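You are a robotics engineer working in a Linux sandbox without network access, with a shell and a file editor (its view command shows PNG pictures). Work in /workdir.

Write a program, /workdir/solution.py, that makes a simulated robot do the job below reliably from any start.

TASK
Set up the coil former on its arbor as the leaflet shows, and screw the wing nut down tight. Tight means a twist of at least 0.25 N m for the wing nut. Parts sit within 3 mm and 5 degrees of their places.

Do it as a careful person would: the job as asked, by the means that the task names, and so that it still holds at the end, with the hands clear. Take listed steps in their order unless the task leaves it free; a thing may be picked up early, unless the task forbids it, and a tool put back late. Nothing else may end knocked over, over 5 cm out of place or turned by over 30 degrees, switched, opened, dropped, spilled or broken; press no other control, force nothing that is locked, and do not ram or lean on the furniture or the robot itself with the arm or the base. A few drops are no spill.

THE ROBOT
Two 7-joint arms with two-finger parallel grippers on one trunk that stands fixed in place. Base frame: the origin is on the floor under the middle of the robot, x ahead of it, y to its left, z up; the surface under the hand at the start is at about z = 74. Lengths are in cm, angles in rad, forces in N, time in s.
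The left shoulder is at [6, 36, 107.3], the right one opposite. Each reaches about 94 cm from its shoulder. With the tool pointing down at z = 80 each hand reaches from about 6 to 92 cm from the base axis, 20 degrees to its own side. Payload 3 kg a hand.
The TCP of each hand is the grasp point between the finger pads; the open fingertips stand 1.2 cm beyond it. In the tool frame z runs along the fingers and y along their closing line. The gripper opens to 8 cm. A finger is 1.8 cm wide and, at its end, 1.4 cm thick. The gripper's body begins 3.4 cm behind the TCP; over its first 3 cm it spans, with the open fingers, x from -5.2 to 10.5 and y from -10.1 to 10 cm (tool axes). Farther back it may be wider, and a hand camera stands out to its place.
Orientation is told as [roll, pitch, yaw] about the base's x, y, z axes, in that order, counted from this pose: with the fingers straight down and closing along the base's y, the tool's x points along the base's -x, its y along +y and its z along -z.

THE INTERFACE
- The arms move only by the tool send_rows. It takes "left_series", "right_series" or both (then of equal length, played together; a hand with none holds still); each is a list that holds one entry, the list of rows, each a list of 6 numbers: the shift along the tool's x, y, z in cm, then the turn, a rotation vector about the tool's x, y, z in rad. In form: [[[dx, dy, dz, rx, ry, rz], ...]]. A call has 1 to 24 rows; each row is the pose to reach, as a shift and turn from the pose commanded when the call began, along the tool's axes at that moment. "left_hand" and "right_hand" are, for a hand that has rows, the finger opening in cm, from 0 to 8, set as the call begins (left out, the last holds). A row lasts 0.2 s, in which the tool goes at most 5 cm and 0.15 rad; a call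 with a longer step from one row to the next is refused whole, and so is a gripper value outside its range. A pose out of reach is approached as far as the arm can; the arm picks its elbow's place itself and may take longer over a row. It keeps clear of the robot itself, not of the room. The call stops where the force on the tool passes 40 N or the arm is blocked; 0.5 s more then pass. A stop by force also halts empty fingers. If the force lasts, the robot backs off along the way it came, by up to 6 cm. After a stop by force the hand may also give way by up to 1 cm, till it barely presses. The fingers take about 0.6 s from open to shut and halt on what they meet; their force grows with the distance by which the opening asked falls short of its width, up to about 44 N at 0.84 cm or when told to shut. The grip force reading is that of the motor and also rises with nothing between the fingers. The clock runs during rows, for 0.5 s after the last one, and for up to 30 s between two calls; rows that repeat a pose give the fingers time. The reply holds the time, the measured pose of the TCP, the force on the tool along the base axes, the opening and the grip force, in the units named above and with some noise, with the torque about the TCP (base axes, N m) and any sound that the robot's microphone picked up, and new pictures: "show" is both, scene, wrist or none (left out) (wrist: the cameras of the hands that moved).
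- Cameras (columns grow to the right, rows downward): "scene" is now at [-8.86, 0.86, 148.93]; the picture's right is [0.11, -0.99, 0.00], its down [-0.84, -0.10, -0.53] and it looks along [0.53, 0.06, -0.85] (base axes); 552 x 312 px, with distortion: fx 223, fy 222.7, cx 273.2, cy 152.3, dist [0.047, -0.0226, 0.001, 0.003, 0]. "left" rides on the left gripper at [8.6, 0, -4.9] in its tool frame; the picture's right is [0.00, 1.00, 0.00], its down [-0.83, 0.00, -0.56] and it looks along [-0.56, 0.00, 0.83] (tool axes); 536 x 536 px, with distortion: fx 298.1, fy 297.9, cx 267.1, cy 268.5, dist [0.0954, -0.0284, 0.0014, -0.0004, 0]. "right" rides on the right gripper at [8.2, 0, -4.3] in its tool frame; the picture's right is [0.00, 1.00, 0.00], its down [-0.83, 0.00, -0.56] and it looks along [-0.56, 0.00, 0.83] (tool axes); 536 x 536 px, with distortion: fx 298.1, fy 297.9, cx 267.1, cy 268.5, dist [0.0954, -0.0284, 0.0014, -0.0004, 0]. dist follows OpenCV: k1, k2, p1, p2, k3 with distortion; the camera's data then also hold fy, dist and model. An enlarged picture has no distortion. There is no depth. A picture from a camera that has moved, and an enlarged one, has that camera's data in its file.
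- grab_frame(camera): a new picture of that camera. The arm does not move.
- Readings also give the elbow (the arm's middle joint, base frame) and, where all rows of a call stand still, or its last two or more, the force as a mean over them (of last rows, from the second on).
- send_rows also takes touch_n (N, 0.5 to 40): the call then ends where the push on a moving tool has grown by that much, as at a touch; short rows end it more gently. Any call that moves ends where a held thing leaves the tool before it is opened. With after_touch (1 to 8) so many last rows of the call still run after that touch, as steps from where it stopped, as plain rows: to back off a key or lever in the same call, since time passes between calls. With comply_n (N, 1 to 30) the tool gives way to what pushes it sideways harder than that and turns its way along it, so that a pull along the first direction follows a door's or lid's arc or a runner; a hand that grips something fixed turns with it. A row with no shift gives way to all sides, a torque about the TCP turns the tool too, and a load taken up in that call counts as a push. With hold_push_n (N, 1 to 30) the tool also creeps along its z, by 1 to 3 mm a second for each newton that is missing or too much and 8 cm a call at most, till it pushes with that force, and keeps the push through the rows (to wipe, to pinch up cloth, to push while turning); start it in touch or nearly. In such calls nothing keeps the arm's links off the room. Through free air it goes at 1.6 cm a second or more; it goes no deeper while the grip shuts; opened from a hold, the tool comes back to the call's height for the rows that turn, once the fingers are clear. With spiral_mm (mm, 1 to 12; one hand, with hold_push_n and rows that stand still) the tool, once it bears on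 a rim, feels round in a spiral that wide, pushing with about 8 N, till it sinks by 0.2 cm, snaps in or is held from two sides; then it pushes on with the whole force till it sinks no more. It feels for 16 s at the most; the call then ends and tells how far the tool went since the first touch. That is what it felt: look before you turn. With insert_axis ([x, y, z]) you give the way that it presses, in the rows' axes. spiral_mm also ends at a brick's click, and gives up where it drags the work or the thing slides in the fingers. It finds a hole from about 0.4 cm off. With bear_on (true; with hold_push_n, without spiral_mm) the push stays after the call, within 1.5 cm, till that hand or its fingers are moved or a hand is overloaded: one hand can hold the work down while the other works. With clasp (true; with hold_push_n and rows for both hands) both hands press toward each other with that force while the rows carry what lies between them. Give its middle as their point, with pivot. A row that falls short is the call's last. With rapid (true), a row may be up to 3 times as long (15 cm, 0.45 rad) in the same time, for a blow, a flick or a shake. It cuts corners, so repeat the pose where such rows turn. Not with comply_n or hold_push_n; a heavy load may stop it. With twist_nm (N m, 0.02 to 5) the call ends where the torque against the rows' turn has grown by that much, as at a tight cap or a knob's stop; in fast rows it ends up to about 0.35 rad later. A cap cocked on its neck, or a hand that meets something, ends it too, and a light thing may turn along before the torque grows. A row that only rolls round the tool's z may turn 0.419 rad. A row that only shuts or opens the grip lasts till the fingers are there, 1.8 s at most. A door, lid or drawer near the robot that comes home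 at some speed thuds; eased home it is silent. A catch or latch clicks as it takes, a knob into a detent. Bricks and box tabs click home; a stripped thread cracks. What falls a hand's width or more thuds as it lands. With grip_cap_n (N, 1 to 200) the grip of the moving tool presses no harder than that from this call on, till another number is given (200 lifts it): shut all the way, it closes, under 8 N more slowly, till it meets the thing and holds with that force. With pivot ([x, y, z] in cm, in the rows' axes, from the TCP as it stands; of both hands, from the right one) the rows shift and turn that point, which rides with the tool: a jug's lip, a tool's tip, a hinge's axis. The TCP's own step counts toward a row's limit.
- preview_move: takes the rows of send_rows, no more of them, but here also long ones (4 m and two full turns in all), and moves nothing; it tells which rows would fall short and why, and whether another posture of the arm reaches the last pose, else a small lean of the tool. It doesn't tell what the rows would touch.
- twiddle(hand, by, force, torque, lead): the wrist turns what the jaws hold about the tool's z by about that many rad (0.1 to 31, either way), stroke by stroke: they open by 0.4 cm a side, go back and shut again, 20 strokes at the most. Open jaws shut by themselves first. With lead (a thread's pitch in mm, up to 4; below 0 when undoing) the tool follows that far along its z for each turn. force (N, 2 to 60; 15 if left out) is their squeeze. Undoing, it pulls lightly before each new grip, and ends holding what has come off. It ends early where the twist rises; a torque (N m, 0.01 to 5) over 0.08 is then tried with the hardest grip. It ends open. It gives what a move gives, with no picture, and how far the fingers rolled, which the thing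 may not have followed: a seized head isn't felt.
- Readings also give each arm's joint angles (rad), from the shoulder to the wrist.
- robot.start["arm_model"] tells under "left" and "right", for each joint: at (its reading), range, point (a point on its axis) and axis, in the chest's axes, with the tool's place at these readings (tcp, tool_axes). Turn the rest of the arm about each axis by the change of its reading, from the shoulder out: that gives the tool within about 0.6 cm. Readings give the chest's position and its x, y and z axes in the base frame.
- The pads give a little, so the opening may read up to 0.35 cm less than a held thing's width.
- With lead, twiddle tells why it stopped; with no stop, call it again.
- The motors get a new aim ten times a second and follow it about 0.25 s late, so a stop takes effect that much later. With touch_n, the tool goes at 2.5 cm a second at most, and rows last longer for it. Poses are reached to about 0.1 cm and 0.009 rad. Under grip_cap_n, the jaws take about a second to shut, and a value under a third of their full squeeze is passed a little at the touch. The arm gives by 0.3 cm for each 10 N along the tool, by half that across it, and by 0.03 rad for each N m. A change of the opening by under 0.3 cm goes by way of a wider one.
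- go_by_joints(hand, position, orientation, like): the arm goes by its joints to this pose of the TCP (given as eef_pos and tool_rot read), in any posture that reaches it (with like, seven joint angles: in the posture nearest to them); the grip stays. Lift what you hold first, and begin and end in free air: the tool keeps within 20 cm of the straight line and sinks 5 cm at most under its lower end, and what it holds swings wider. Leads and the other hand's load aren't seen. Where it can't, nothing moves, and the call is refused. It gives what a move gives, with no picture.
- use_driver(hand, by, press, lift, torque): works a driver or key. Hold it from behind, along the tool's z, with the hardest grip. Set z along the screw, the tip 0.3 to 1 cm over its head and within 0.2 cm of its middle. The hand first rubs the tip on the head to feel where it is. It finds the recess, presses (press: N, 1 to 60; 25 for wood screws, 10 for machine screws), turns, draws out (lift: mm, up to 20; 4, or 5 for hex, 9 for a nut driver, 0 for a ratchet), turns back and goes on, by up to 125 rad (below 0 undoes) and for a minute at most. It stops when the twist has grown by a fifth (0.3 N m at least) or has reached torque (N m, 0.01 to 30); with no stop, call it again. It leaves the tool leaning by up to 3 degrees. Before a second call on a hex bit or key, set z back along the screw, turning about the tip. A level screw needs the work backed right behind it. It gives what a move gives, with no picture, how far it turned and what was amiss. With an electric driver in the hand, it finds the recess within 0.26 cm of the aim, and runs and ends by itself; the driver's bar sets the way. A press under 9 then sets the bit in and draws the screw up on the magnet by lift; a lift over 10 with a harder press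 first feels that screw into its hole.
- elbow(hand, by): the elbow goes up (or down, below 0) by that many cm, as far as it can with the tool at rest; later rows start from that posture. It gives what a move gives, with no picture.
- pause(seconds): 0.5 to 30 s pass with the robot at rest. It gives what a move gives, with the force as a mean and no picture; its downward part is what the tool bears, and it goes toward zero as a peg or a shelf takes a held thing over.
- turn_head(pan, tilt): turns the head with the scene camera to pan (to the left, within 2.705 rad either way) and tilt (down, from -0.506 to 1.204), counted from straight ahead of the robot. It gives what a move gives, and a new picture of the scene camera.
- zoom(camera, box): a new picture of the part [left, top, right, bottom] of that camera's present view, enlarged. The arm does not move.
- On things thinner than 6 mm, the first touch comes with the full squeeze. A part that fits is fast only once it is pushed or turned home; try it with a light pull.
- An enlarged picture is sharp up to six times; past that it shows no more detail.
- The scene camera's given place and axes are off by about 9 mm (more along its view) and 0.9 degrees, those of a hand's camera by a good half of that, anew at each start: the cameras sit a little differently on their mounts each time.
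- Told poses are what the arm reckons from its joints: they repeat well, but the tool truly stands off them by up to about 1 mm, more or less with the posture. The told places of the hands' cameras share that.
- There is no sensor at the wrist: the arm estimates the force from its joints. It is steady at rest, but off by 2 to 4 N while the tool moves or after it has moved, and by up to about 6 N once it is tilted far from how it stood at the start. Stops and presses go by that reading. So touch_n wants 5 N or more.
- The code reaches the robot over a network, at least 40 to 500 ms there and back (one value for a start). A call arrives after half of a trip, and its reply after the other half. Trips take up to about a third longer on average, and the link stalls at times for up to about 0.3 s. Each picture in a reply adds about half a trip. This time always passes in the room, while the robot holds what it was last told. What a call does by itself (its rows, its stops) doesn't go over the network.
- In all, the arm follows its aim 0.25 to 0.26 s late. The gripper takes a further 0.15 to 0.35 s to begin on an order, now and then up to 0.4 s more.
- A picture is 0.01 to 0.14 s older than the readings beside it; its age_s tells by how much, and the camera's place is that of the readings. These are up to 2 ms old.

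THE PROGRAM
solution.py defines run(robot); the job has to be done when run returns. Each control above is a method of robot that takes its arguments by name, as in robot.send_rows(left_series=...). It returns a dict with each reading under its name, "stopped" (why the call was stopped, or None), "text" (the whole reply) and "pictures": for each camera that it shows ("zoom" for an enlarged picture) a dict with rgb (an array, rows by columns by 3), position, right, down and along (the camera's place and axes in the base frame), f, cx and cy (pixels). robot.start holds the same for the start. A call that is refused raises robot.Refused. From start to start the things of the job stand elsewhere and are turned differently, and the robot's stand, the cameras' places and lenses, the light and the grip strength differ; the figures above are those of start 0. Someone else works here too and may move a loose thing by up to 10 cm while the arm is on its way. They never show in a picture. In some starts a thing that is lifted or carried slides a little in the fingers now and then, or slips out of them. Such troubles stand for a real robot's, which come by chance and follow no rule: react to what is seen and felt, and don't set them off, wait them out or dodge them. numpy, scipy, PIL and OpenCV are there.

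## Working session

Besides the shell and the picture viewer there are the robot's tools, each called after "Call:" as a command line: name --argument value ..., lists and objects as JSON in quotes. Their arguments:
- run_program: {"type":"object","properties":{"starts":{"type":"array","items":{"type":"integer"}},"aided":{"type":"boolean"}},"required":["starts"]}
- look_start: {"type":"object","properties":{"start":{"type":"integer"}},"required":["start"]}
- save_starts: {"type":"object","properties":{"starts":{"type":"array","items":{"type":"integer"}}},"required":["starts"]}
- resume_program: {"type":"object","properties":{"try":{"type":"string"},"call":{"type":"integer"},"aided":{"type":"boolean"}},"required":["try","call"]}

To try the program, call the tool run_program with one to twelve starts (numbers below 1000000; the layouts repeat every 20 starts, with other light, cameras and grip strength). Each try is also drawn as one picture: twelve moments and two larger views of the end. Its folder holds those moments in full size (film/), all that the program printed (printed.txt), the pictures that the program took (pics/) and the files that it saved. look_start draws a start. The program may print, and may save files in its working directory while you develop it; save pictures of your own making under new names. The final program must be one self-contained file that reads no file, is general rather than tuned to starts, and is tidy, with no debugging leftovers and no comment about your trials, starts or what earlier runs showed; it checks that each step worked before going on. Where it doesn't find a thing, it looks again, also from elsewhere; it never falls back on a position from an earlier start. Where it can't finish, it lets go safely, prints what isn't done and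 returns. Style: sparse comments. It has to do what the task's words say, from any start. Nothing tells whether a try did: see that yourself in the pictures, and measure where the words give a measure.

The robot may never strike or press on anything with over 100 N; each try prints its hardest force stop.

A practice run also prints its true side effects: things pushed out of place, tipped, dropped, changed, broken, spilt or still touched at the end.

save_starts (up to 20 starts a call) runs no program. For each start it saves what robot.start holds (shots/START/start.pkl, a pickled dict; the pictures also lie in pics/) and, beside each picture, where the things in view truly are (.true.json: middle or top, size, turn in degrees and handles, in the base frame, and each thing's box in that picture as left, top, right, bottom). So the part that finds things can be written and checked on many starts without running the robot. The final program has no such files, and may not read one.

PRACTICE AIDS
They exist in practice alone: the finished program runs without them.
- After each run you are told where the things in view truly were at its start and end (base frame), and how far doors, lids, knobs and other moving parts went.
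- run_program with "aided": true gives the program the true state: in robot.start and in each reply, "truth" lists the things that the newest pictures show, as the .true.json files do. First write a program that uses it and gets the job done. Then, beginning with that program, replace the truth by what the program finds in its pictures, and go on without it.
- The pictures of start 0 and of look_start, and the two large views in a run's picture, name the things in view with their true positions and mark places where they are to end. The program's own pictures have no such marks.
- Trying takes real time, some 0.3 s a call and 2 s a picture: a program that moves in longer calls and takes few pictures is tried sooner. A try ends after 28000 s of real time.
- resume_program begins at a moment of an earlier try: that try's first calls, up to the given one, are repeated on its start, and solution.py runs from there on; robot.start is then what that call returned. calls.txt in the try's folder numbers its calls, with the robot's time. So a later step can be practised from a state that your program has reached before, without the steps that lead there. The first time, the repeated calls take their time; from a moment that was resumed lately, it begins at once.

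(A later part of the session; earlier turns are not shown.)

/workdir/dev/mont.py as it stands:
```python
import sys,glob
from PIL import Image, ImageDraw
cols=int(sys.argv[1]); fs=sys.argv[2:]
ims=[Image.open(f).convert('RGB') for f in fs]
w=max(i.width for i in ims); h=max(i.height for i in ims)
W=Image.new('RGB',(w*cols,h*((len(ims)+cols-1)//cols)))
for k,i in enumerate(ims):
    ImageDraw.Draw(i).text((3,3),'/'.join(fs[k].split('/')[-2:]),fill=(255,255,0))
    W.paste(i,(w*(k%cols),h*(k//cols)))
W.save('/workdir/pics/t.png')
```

View /workdir/pics/t.png

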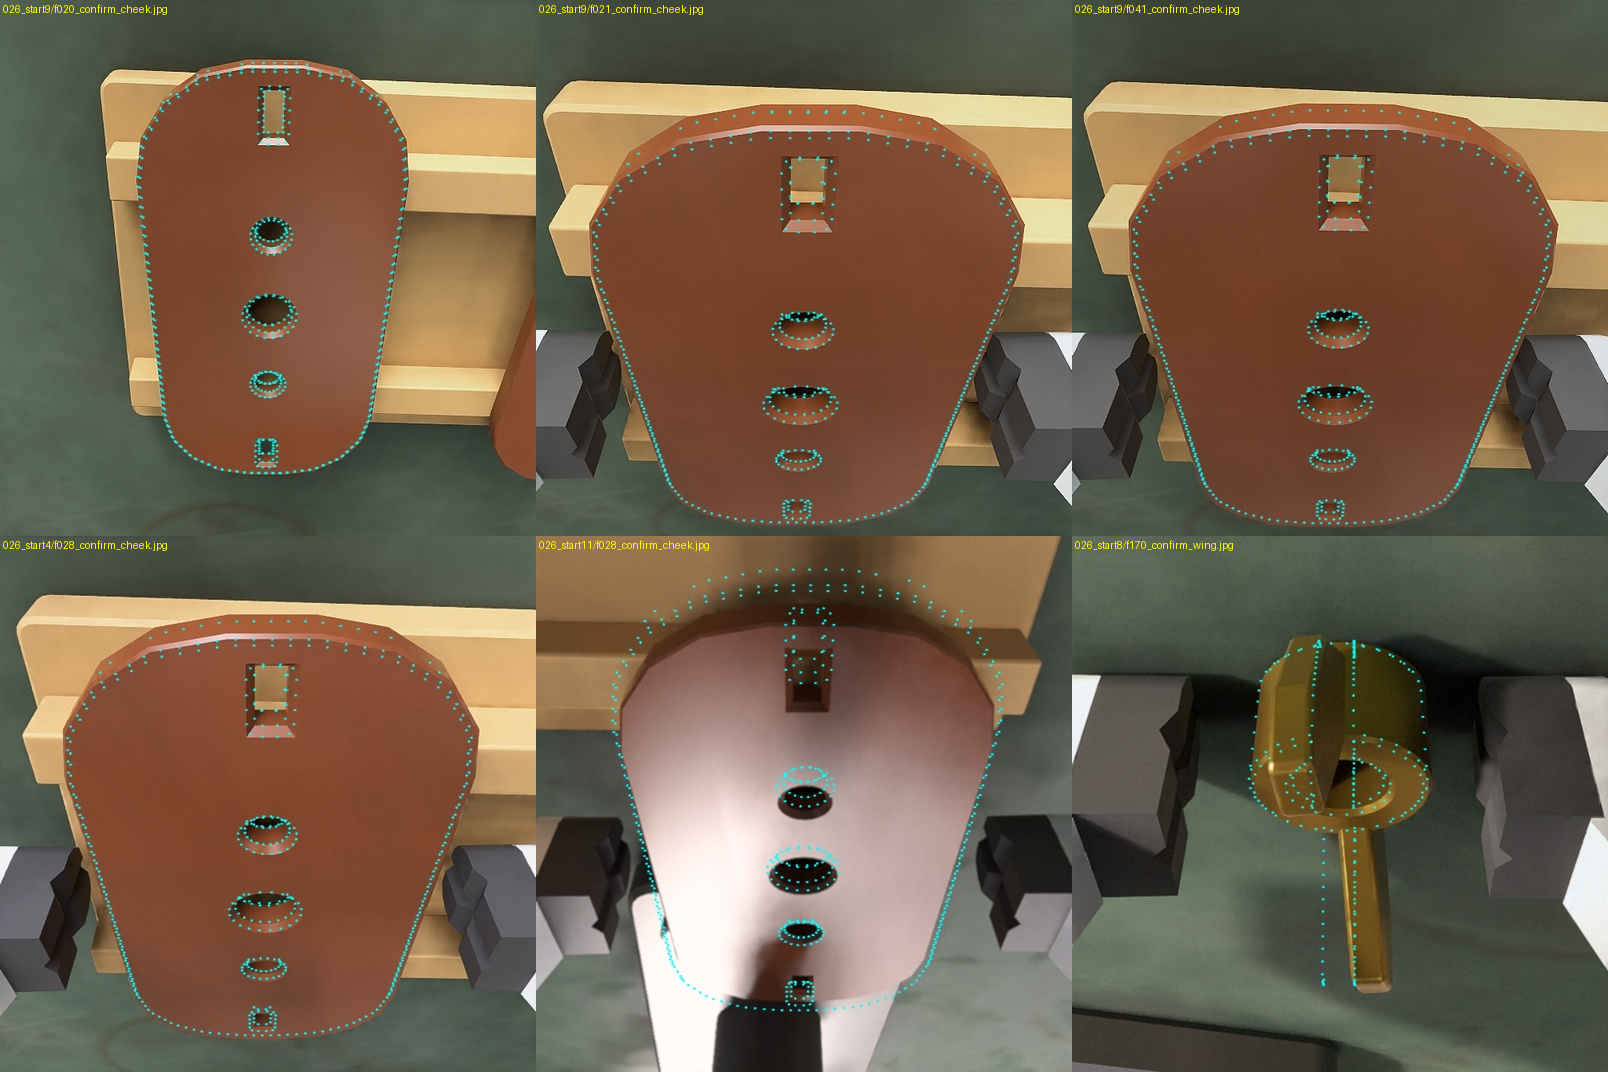

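```bash
cd /workdir && python3 dev/tr.py runs/026_start10 254 260 | cut -c1-175; echo; python3 dev/tr.py runs/026_start0 209 214 | cut -c1-215; echo;  python3 dev/tr.py runs/026_start8 372 377 | cut -c1-215; for s in 3 6; do python3 dev/tr.py runs/026_start$s | grep -v preview | sed 's/sup \[\([0-9.]*\)[^]]*\]/\1/; s/ err.*//; s/(the readings.*//' | cut -c1-130 | head -60; done
```

```text
 #254 t418.5 l n11 {touch_n: 9} -> [-0.74 -0.06 11.41] [-0.005, -0.66, -1.55] F[-0.1, 0.8, 0.5] Mz -0.04 w6.8 g0.1 q3 0.8 
 #255 t420.6 l n4 {h: 0.0} -> [-0.73 -0.02 11.34] [-0.012, -0.66, -1.546] F[-0.2, 0.8, 0.0] Mz 0.1 w5.33 g45.0 q3 0.8 
lay_down (built 4 wall 593)
 #257 t424.2 l n13 -> [ 0.04 -14.95 2.82] [0.0, -0.002, -1.541] F[1.3, 0.3, -1.2] Mz -0.09 w5.33 g44.8 q3 0.3 
 #258 t426.4 l n7 {touch_n: 7} -> [ -0.05 -14.92 1.3 ] [0.0, -0.002, -1.55] F[0.5, 1.7, 5.8] Mz -0.08 w5.33 g45.0 q3 0.3 
 #259 t427.5 l n4 {h: 6.53} -> [ -0.05 -14.95 1.31] [-0.003, 0.0, -1.548] F[-0.1, 1.1, 1.3] Mz -0.02 w5.92 g0.0 q3 0.3 STOP row 1 (left hand): the force on the tool passed its
 #260 t430.0 l n9 -> [ -0.07 -14.93 15.6 ] [-0.002, -0.002, -1.548] F[0.9, 0.8, -1.2] Mz -0.08 w5.92 g0.1 q3 0.5 

 #209 t310.0 l n8 {h: 0.0} -> [ 2.79 5.41 15.6 ] [-0.002, 0.051, 0.024] F[0.6, 1.2, 0.2] Mz 0.39 w0.0 g32.7 q3 0.3 
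 #210 t311.1 l n2 -> [ 2.79 5.31 13.91] [0.007, 0.045, 0.019] F[1.0, 1.2, -0.7] Mz 0.3 w0.0 g33.5 q3 0.2 
 #211 t316.1 l n22 {touch_n: 9} -> [2.88 5.49 3.82] [0.0, 0.047, 0.019] F[0.5, 1.0, 1.1] Mz 0.08 w0.0 g33.1 q3 0.2 
 #212 t318.5 l n10 {touch_n: 7} -> [2.87 5.54 2.55] [0.0, 0.047, 0.019] F[0.8, 0.1, 0.8] Mz 0.06 w0.0 g33.3 q3 0.2 STOP row 8 (left hand): touch; now lies on the rows line, as far along as t
 #213 t320.8 l n10 {hold_push_n: 6, insert_axis: [-0.04698269807777454, -0.0, 0.9988957033050712]} -> [4.87 7.5 1.86] [0.0, 0.047, 0.019] F[0.5, 0.9, 0.1] Mz 0.27 w1.4 g0.1 q3 0.2 STOP row 8
 #214 t323.0 l n8 -> [ 4.89 7.57 15.57] [0.0, 0.047, 0.021] F[0.0, 0.4, 0.7] Mz 0.21 w0.0 g0.1 q3 0.3 
get_bearings (built 2 wall 479)

 #372 t655.0 l n14 {h: 0.0} -> [-5.85 -7.78 15.58] [0.0, 0.005, 0.012] F[1.1, 0.9, -0.7] Mz -0.08 w0.0 g34.7 q3 0.3 
 #373 t656.5 l n3 -> [-5.87 -7.86 12.8 ] [0.0, 0.012, 0.01] F[1.2, 0.9, 0.7] Mz 0.02 w0.0 g34.6 q3 0.3 
 #374 t661.7 l n22 {touch_n: 9} -> [-5.79 -7.88 2.75] [0.0, 0.005, 0.01] F[0.7, -0.5, -0.3] Mz -0.01 w0.0 g34.1 q3 0.1 
 #375 t663.9 l n10 {touch_n: 7} -> [-5.86 -7.89 1.8 ] [0.0, 0.005, 0.01] F[-0.8, -0.4, 1.5] Mz -0.2 w0.0 g34.4 q3 0.1 STOP row 6 (left hand): touch; now lies on the rows line, as far along a
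 #376 t665.3 l n17 {hold_push_n: 6, insert_axis: [-0.004999979166692708, -0.0, 0.9999875000260416]} -> [-5.52 -7.84 1.8 ] [0.0, 0.003, 0.01] F[0.2, -0.6, 1.2] Mz -0.29 w1.01 g0.1 q3 0.1 STOP
 #377 t667.7 l n8 -> [-5.52 -7.76 15.59] [0.0, 0.003, 0.01] F[0.5, 0.1, -0.8] Mz -0.21 w0.0 g0.1 q3 0.3 
get_bearings (built 2 wall 889)
== runs/026_start3
#69 Trouble: the hand met something over the large block.
#87 f028_large True 0.84 [15.54 5.81 0.11] yaw 0.17 tilt 0.00
#98 TESTDROP large block [ 6.94 2.44 14.04] yaw 0.10 tilt 3.14
#118 f037_large True 0.8 [13.7 4.2 0.09] yaw 0.14 tilt 0.00
#145 TESTDROP cheek [ 0.36 -0. 13.04] yaw -0.00 tilt 3.12
#163 f049_cheek True 0.68 [ 7.01 -3.11 0.95] yaw -2.31 tilt 0.33
#163 nudge cheek (built 2 wall 354)
#187 f055_cheek True 0.78 [ 4.9 -8.43 0.12] yaw 0.88 tilt 0.00
#196 f057_collar True 0.87 [11.94 -6.08 0.06] yaw 0.43 tilt 0.00
  #203 r n12  -> [  3.79 -10.94   1.24]  row 12 : the force on the tool passed its limit at 40 N 
  #222 r n11  -> [-0.45 -9.48 13.77] [-0.004, -0.003, 1.78] F[0.0, -1.4, -1.1] Mz 0.04 w0.0 g7.9 q3 -0.1  ['heard: thud']
#223 TESTDROP small block [-0.11 -2.31 13.81] yaw 0.05 tilt 3.14
#240 f068_small True 0.82 [-2.95 -5.71 0.1 ] yaw 0.01 tilt 0.00
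#249 lay_down (built 3 wall 532)
#264 f071_small True 0.82 [ -3.03 -12. 0.07] yaw 0.01 tilt 0.00
  #274 r n13  -> [-2.02 -9.89  9.75]  row 7 : the held thing left the tool
#290 f078_small True 0.85 [ -3.27 -13.51 0.04] yaw -2.54 tilt 0.00
  #300 r n13  -> [-2.3  -9.89 12.53]  row 8 : the held thing left the tool
#316 f085_small True 0.83 [ -3.07 -11.85 0.08] yaw -2.37 tilt 0.01
#345 TESTDROP cheek [-0.09 0.39 13.12] yaw 3.14 tilt 3.13
#362 f095_cheek True 0.73 [-0.57 7.26 0.08] yaw -0.10 tilt 0.01
#362 nudge cheek (built 4 wall 754)
#386 f099_cheek True 0.71 [9.42 7.41 0.1 ] yaw -0.10 tilt 0.00
#386 nudge cheek (built 4 wall 812)
#410 f103_cheek True 0.73 [15.09 1.77 0.07] yaw -0.09 tilt 0.00
#416 Trouble: the cheek is not where it was.
#431 f108_cheek True 0.75 [15.1 1.81 0.58] yaw -0.09 tilt 3.14
#569 The wing nut took a twist of 0.61 N m.
#572 Done: the former is built and the wing nut is tight.
#572 cpu 109.320103735 wall 1263.7140340805054
== runs/026_start6
#74 TESTDROP large block [-2. -0.07 14.19] yaw -0.00 tilt 3.08
#93 f029_large True 0.76 [-2.17 -2.39 6.64] yaw 2.77 tilt 1.57
#93 nudge large block (built 1 wall 196)
#117 f036_large True 0.8 [-2.07 -5.91 0.07] yaw 0.06 tilt 0.00
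#117 nudge large block (built 1 wall 247)
#146 f043_large True 0.85 [-4.78 -6.55 0.04] yaw -0.09 tilt 0.00
#146 nudge large block (built 1 wall 323)
#171 f050_large True 0.88 [-4.36 -8.26 0.04] yaw 0.11 tilt 0.00
#198 TESTDROP cheek [-8.85 2.78 13.12] yaw 3.12 tilt 3.14
#217 f062_cheek True 0.75 [-11.07 3.79 1.67] yaw -0.02 tilt 0.11
#243 TESTDROP small block [ 0.96 0.32 13.9 ] yaw 3.14 tilt 3.09
#261 f072_small True 0.85 [1.56 5.14 0.61] yaw -0.27 tilt 0.28
#261 nudge small block (built 3 wall 594)
#285 f077_small True 0.86 [2.35 5.46 0.11] yaw -0.27 tilt 0.00
#285 nudge small block (built 3 wall 647)
  #292 l n19  -> [6.24 5.24 3.03]  row 8 : the force on the tool passed its limit at 40 N 
#310 f082_small True 0.85 [3.98 5.62 0.06] yaw -0.34 tilt 0.01
#310 nudge small block (built 3 wall 702)
#333 f087_small True 0.84 [5.1 6.53 0.07] yaw -0.47 tilt 0.01
#333 nudge small block (built 3 wall 751)
#358 f092_small True 0.85 [7.55 6.4 0.03] yaw 2.46 tilt 0.01
#358 nudge small block (built 3 wall 804)
#382 f097_small True 0.87 [10.03 5.13 0.03] yaw 2.27 tilt 0.00
#393 lay_down (built 3 wall 881)
#407 f100_small True 0.84 [15.02 -5.91 0.03] yaw 2.27 tilt 0.01
#434 TESTDROP cheek [-6.19 -4.46 13.13] yaw -0.04 tilt 3.14
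#451 f110_cheek True 0.73 [-10.72 -6.89 1.24] yaw -0.04 tilt 0.22
#591 The wing nut took a twist of 0.79 N m.
#594 Done: the former is built and the wing nut is tight.
#594 cpu 112.331345392 wall 1382.885558128357
```

```bash
cd /workdir && python3 dev/tr.py runs/026_start3 63 70 | cut -c1-215; echo; python3 dev/tr.py runs/026_start3 200 206 | cut -c1-215; echo; python3 dev/tr.py runs/026_start8 128 136 | cut -c1-215; grep -c "met something" runs/0[12]*/trace.txt | grep -v ":0"
```

```text
 #65 t89.5 r n7 {h: 5.199999999999999} -> [20.83 0.81 15.42] [0.002, 0.0, 1.796] F[0.9, 1.2, -1.1] Mz -0.04 w5.2 g0.0 q3 0.3 
 #66 t90.9 r n4 -> [20.78 0.74 8.68] [0.002, 0.002, 1.796] F[0.8, 0.7, 0.1] Mz -0.1 w5.2 g0.1 q3 0.3 
 f021_confirm_large sup 0.83 [20.78 0.87 0. ] yaw -2.92 tilt 0.00 moved [0.02 0.04 0. ] err [0.1 0.11 0.01] yaw -0.1 tt 0
 #68 t92.3 r n3 -> [20.77 0.77 6.74] [0.002, 0.002, 1.796] F[-0.5, 1.0, 0.8] Mz -0.09 w5.2 g0.0 q3 0.2 
 #69 t95.2 r n13 {touch_n: 9} -> [20.68 0.87 2.83] [0.0, 0.002, 1.796] F[-1.6, -0.5, 0.5] Mz 0.05 w5.2 g0.1 q3 0.2 STOP row 11 (right hand): touch; now lies on the rows line, as far along as
Trouble: the hand met something over the large block.
get_bearings (built 1 wall 143)
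 #70 t97.4 r n8 -> [20.83 0.75 15.43] [-0.002, 0.0, 1.796] F[-0.4, -0.5, -2.1] Mz -0.04 w5.2 g0.1 q3 0.3 
search (built 1 wall 146)

 #200 t274.2 r n4 -> [ 3.84 -10.89 8.19] [0.0, -0.003, 2.445] F[1.9, -0.2, -0.6] Mz 0.09 w7.96 g0.0 q3 -0.1 
 f058_confirm_cheek sup 0.68 [ 4.89 -8.47 0. ] yaw 0.88 tilt 0.00 moved [-0.04 -0.02 0. ] err [0.07 0.11 0.06] yaw 0.2 tt 0
 #202 t275.7 r n3 -> [ 3.76 -10.92 6.23] [0.0, -0.003, 2.445] F[0.0, 1.0, -0.9] Mz -0.02 w7.96 g0.2 q3 -0.1 
 #203 t278.7 r n12 {touch_n: 9} -> [ 3.79 -10.94 1.24] [0.0, -0.003, 2.445] F[-0.2, -1.5, 2.0] Mz -0.01 w7.96 g0.1 q3 -0.0 STOP row 12 (right hand): the force on the tool passed its limit at
 f059_confirm_cheek sup 0.61 [ 4.9 -8.48 0. ] yaw 0.88 tilt 0.00 moved [-0.01 -0.02 0. ] err [0.05 0.1 0.06] yaw 0.2 tt 0
 #205 t281.1 r n4 {h: 0.0} -> [ 3.79 -10.93 1.24] [0.0, -0.003, 2.445] F[-0.2, -0.9, 0.4] Mz -0.05 w5.37 g30.8 q3 -0.0 
slip_on (built 2 wall 443)
 #206 t284.1 r n12 -> [-2.51 -0.13 13.48] [0.002, 0.002, 1.576] F[-0.4, -1.0, -1.0] Mz -0.04 w5.37 g31.1 q3 -0.2 
 f060_in_hand_cheek sup 0.82 [ 0.12 0.17 12.37] yaw 0.07 tilt 0.01 moved [0.13 0.15 0.1 ] err [0.11 0.08 0.14] yaw -0.0 tt 0

 #128 t209.3 r n4 {h: 6.800000000000001} -> [-10.12 -2.25 15.53] [0.002, -0.216, 1.049] F[-2.4, -1.7, 2.4] Mz 0.03 w6.79 g0.0 q3 -0.2 
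 #129 t211.0 r n4 -> [-10.25 -2.16 9.2 ] [0.002, -0.218, 1.049] F[-0.5, -1.3, 0.0] Mz 0.05 w6.79 g0.1 q3 -0.2 
 f039_confirm_cheek sup 0.84 [-7.27 -3.67 0.91] yaw 2.62 tilt 0.30 moved [-0.02 -0. -0.01] err [ 0.08 -0.11 0.05] yaw 0.1 tt 17
 #131 t213.1 r n3 -> [-10.27 -2.19 7.23] [-0.005, -0.222, 1.051] F[-1.0, -2.2, 0.1] Mz 0.23 w6.79 g0.1 q3 -0.2 
 #132 t216.4 r n12 {touch_n: 9} -> [-10.22 -2.3 2.27] [0.002, -0.217, 1.049] F[-1.5, -2.7, 2.6] Mz 0.09 w6.79 g0.2 q3 -0.2 
 #133 t218.7 r n4 {h: 0.0} -> [-10.2 -2.3 2.28] [0.003, -0.222, 1.049] F[-1.9, -1.6, 0.8] Mz 0.04 w0.0 g34.6 q3 -0.2 
 #134 t221.1 r n4 {h: 6.800000000000001} -> [-10.2 -2.3 2.28] [0.003, -0.222, 1.049] F[-1.9, -2.8, 0.0] Mz 0.01 w6.83 g0.1 q3 -0.2 
Trouble: the fingers missed the cheek.
get_bearings (built 0 wall 309)
 #135 t223.6 r n8 -> [-10.23 -2.21 15.48] [0.003, -0.222, 1.049] F[0.1, -1.1, 0.3] Mz 0.03 w6.83 g0.1 q3 -0.3 
search (built 0 wall 312)
runs/026_start3/trace.txt:1
```

```bash
cd /workdir && python3 dev/tr.py runs/026_start3 70 88 | grep -v "^ #" | cut -c1-200; python3 dev/mont.py 3 runs/026_start3/f021_confirm_large.jpg runs/026_start3/f02[0-9]_strays_large.jpg
```

```text
search (built 1 wall 146)
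 f022_confirm_cheek sup 0.75 [-15.49 -12.28 1.7 ] yaw -2.93 tilt 0.00 moved [-0.03 0.02 0. ] err [0.17 0.09 0.06] yaw 0.1 tt 0
 f023_confirm_cheek sup 0.55 [-19.78 4.81 1.7 ] yaw -2.86 tilt 0.00 moved [-0.02 0.02 0. ] err [0.16 0.08 0.06] yaw -0.1 tt 0
 f024_confirm_small sup 0.82 [ -0.89 -18.6 0. ] yaw -2.72 tilt 0.00 moved [-0.02 0.03 0. ] err [0.14 0.09 0.01] yaw -0.1 tt 0
 f025_confirm_collar sup 0.76 [10.95 -5. 0. ] yaw 1.57 tilt 0.00 moved [-0.02 -0.04 0. ] err [0.14 0.04 0.01] yaw 89.0 tt 0
 f026_confirm_wing sup 0.72 [ 15.05 -10.82 0. ] yaw 3.12 tilt 0.00 moved [-0.05 0.02 0. ] err [0.12 0.04 0.01] yaw -0.1 tt 0
 f027_strays_large [array([17.2, 4.5]), array([11.5, 3. ]), array([0., 0.])]
 preview right hand would fall short: row 3 (row 3: joint 7 at its end (1 is at the shoulder); short by 1.1 cm and 0.611 rad; another posture of the arm reaches the last pose)
EXAMINE f028_examine_large True sup [0.84, 0.84, 0.84, 0.84, 0.84] [15.54 5.81 0.11] yaw 0.17 tilt 0.00 err [0.15 0.06 0.12] yaw -0.5 tt 0
pick large block (built 1 wall 178)
```

View /workdir/pics/t.png

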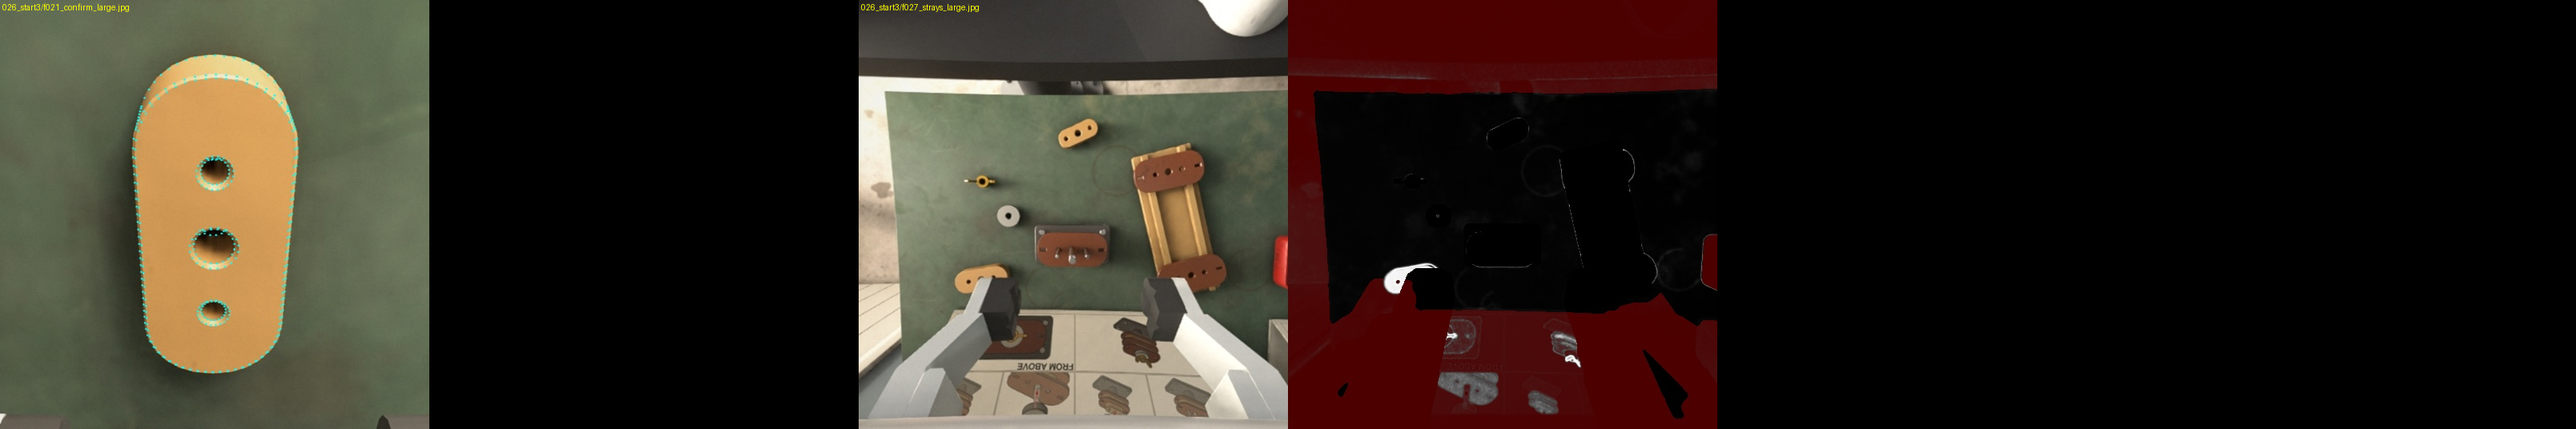

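```bash
cd /workdir && cat dev/t_loop.py; sed -n 1,200p dev/t_cover.py | head -70; cat dev/t_plan.py
```

```text
import sys; sys.path.insert(0, 'dev')
from t_cover import *


def act(job, scene, part, way):
    arm, path, opening, pressing = way
    A, B = path[0], path[-1]
    span = np.linalg.norm(B[:3, 3] - A[:3, 3]); time_ = span / 12
    at = lambda t: shifted(A, *((B[:3, 3] - A[:3, 3]) * min(1, t / time_)))
    if pressing:
        tip = put(A, np.array([0, 0, 1.2]))
        local = put(inv(part.pose), tip); local[2] = part.shape.height
        p0 = put(part.pose, local)
        T = simulate(scene, part.shape, [part.pose], seconds=time_ + 0.1, pull=(local, lambda t: (p0 + (at(t)[:3, 3] - A[:3, 3]) * (0.3 if part.shape.tint is WOOD else 1))[None]))[0][0]
    else:
        T = part.pose
        for k in range(0, int(span) + 1, 1):   # stop where it jams
            t0 = k / 12
            (S,), _, jam = simulate(scene, part.shape, [T], seconds=1 / 12, hands=lambda t: (at(t0 + t)[None], np.array([float(opening)])))
            if jam[0] > 0.12: break
            T = S
    return simulate(scene, part.shape, [T], seconds=0.4)[0][0]


if __name__ == '__main__':
    count = collections.defaultdict(collections.Counter)
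    t0 = time.time(); last = None
    only = sys.argv[3:]; ids = [int(a) for a in only if a.isdigit()]
    for k, s, job, shape, T in cases(int(sys.argv[1]), int(sys.argv[2]), ids):
        if only and shape.name.split()[0] not in only and k not in ids: continue
        if last is not job: scene, last = Scene(job.things(job.built), job.arbor, job.foot), job
        log = []
        for n in range(7):
            part = place(job, shape, T)
            if part is None or shape is NUT and apart(part.pose, job.arbor) < 0.3 and tilt_of(T) < 0.15: kind = 'seated'; break
            log.append(show(job, part))
            if any(job.plans(part, job.built, True)): kind = 'ok'; break
            if any(job.plans(part, job.built, False)): kind = 'ok'; break
            way = next(job.shoves(part), None)
            if way is None: kind = 'stuck'; break
            d = put(inv(job.arbor), way[1][-1][:3, 3]) - put(inv(job.arbor), way[1][0][:3, 3])
            log.append(f"{'drag' if way[3] else 'push'}[{d[0]:.0f},{d[1]:.0f}]")
            T = act(job, scene, part, way)
        else: kind = 'loop'
        count[shape.name][kind + (str(n) if kind == 'ok' else '')] += 1
        if kind in ('stuck', 'loop'): print(k, s, job.built, shape.name, kind, ' '.join(log[:7]), flush=True)
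    for n, c in count.items(): print(n, dict(sorted(c.items())))
    print(time.time() - t0)
import sys, collections; sys.path.insert(0, 'dev')
from sim import *
np.set_printoptions(precision=2, suppress=True, linewidth=200)


def cases(every=1, first=0, ids=()):
    out = sum((pickle.load(open(f'dev/drops{k}.pkl', 'rb')) for k in (0, 1, 2)), [])
    jobs = {}
    for k, (s, step, T) in enumerate(out):
        if k % every != first or ids and k not in ids: continue
        if (s, step) not in jobs: jobs = {(s, step): job_at(s, step)[0]}
        job = jobs[s, step]; shape = LEAFLET_ORDER[step]
        P = put(inv(T), job.obstacles(step))
        d = shape.distance(P)
        for h in shape.holes: d = np.maximum(d, -h.aside(P) + 0.0)
        if d.min() < -0.12: continue
        yield k, s, job, shape, T


def place(job, shape, T):
    n, built = len(job.loose), job.built
    job.take_note(shape, T)
    job.built = built
    return job.loose.pop() if len(job.loose) > n else None


def show(job, part):
    x, y, z = put(inv(job.arbor), part.middle)
    Q = inv(job.arbor) @ part.pose
    return f'({x:.1f},{y:.1f},{z:.1f} yaw {wrap(yaw_of(Q), np.pi):.1f} ex {Q[2, 0]:.2f} ey {Q[2, 1]:.2f}{" down" * int(Q[2, 2] < 0)})'


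if __name__ == '__main__':
    count = collections.defaultdict(collections.Counter)
    t0 = time.time()
    for k, s, job, shape, T in cases(int(sys.argv[1])):
        part = place(job, shape, T)
        if part is None: kind = 'seated'
        elif shape is NUT and apart(T, job.arbor) < 0.3 and tilt_of(T) < 0.15: kind = 'seated'
        elif any(job.plans(part, job.built, True)): kind = 'fit'
        elif any(job.plans(part, job.built, False)): kind = 'fetch'
        else: kind = 'none-high' if job.height(frame(part.middle)) > 4.5 else 'none-steep' if abs(part.pose[2, 2]) < 0.75 else 'none'
        count[shape.name][kind] += 1
    for n, c in count.items(): print(n, dict(sorted(c.items())))
    print(time.time() - t0)
import sys,time,pickle; sys.path.insert(0,'dev')
from t_clear import layout
from lib import *
np.set_printoptions(precision=2,suppress=True,linewidth=200)
class R: pass
for s in map(int,sys.argv[1:]) if sys.argv[1:] else range(20):
    r=R(); r.start=pickle.load(open(f'shots/{s}/start.pkl','rb'))
    job=Job(r); A,F,parts,rest=layout(s)
    job.arbor,job.foot=A,F
    job.loose=[Part(a,b) for a,b in parts]
    job.rests=[Part(REST,shifted(p.pose,0,0,-1.7)) for p in job.loose if p.shape is CHEEK]
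    t=time.time(); out=[]
    for p in job.loose:
        step=LEAFLET_ORDER.index(p.shape)
        pl=list(itertools.islice(job.plans(p,step,True),1))
        tag=''
        if not pl: pl=list(itertools.islice(job.plans(p,0,False),1)); tag='MOVE '
        if not pl: out.append(p.shape.name+':NUDGE'); continue
        a,_,g=pl[0]
        if tag or a.side=='left' or g.cost>-0.1: out.append(f"{p.shape.name}:{tag}{a.side[0]} c{g.cost:.1f} room{job.room(a,p.pose@g.approach,g.opening,job.obstacles(0 if tag else step,p)):.1f}")
    print(s,len(job.loose),f'{time.time()-t:.1f}s',out)
```

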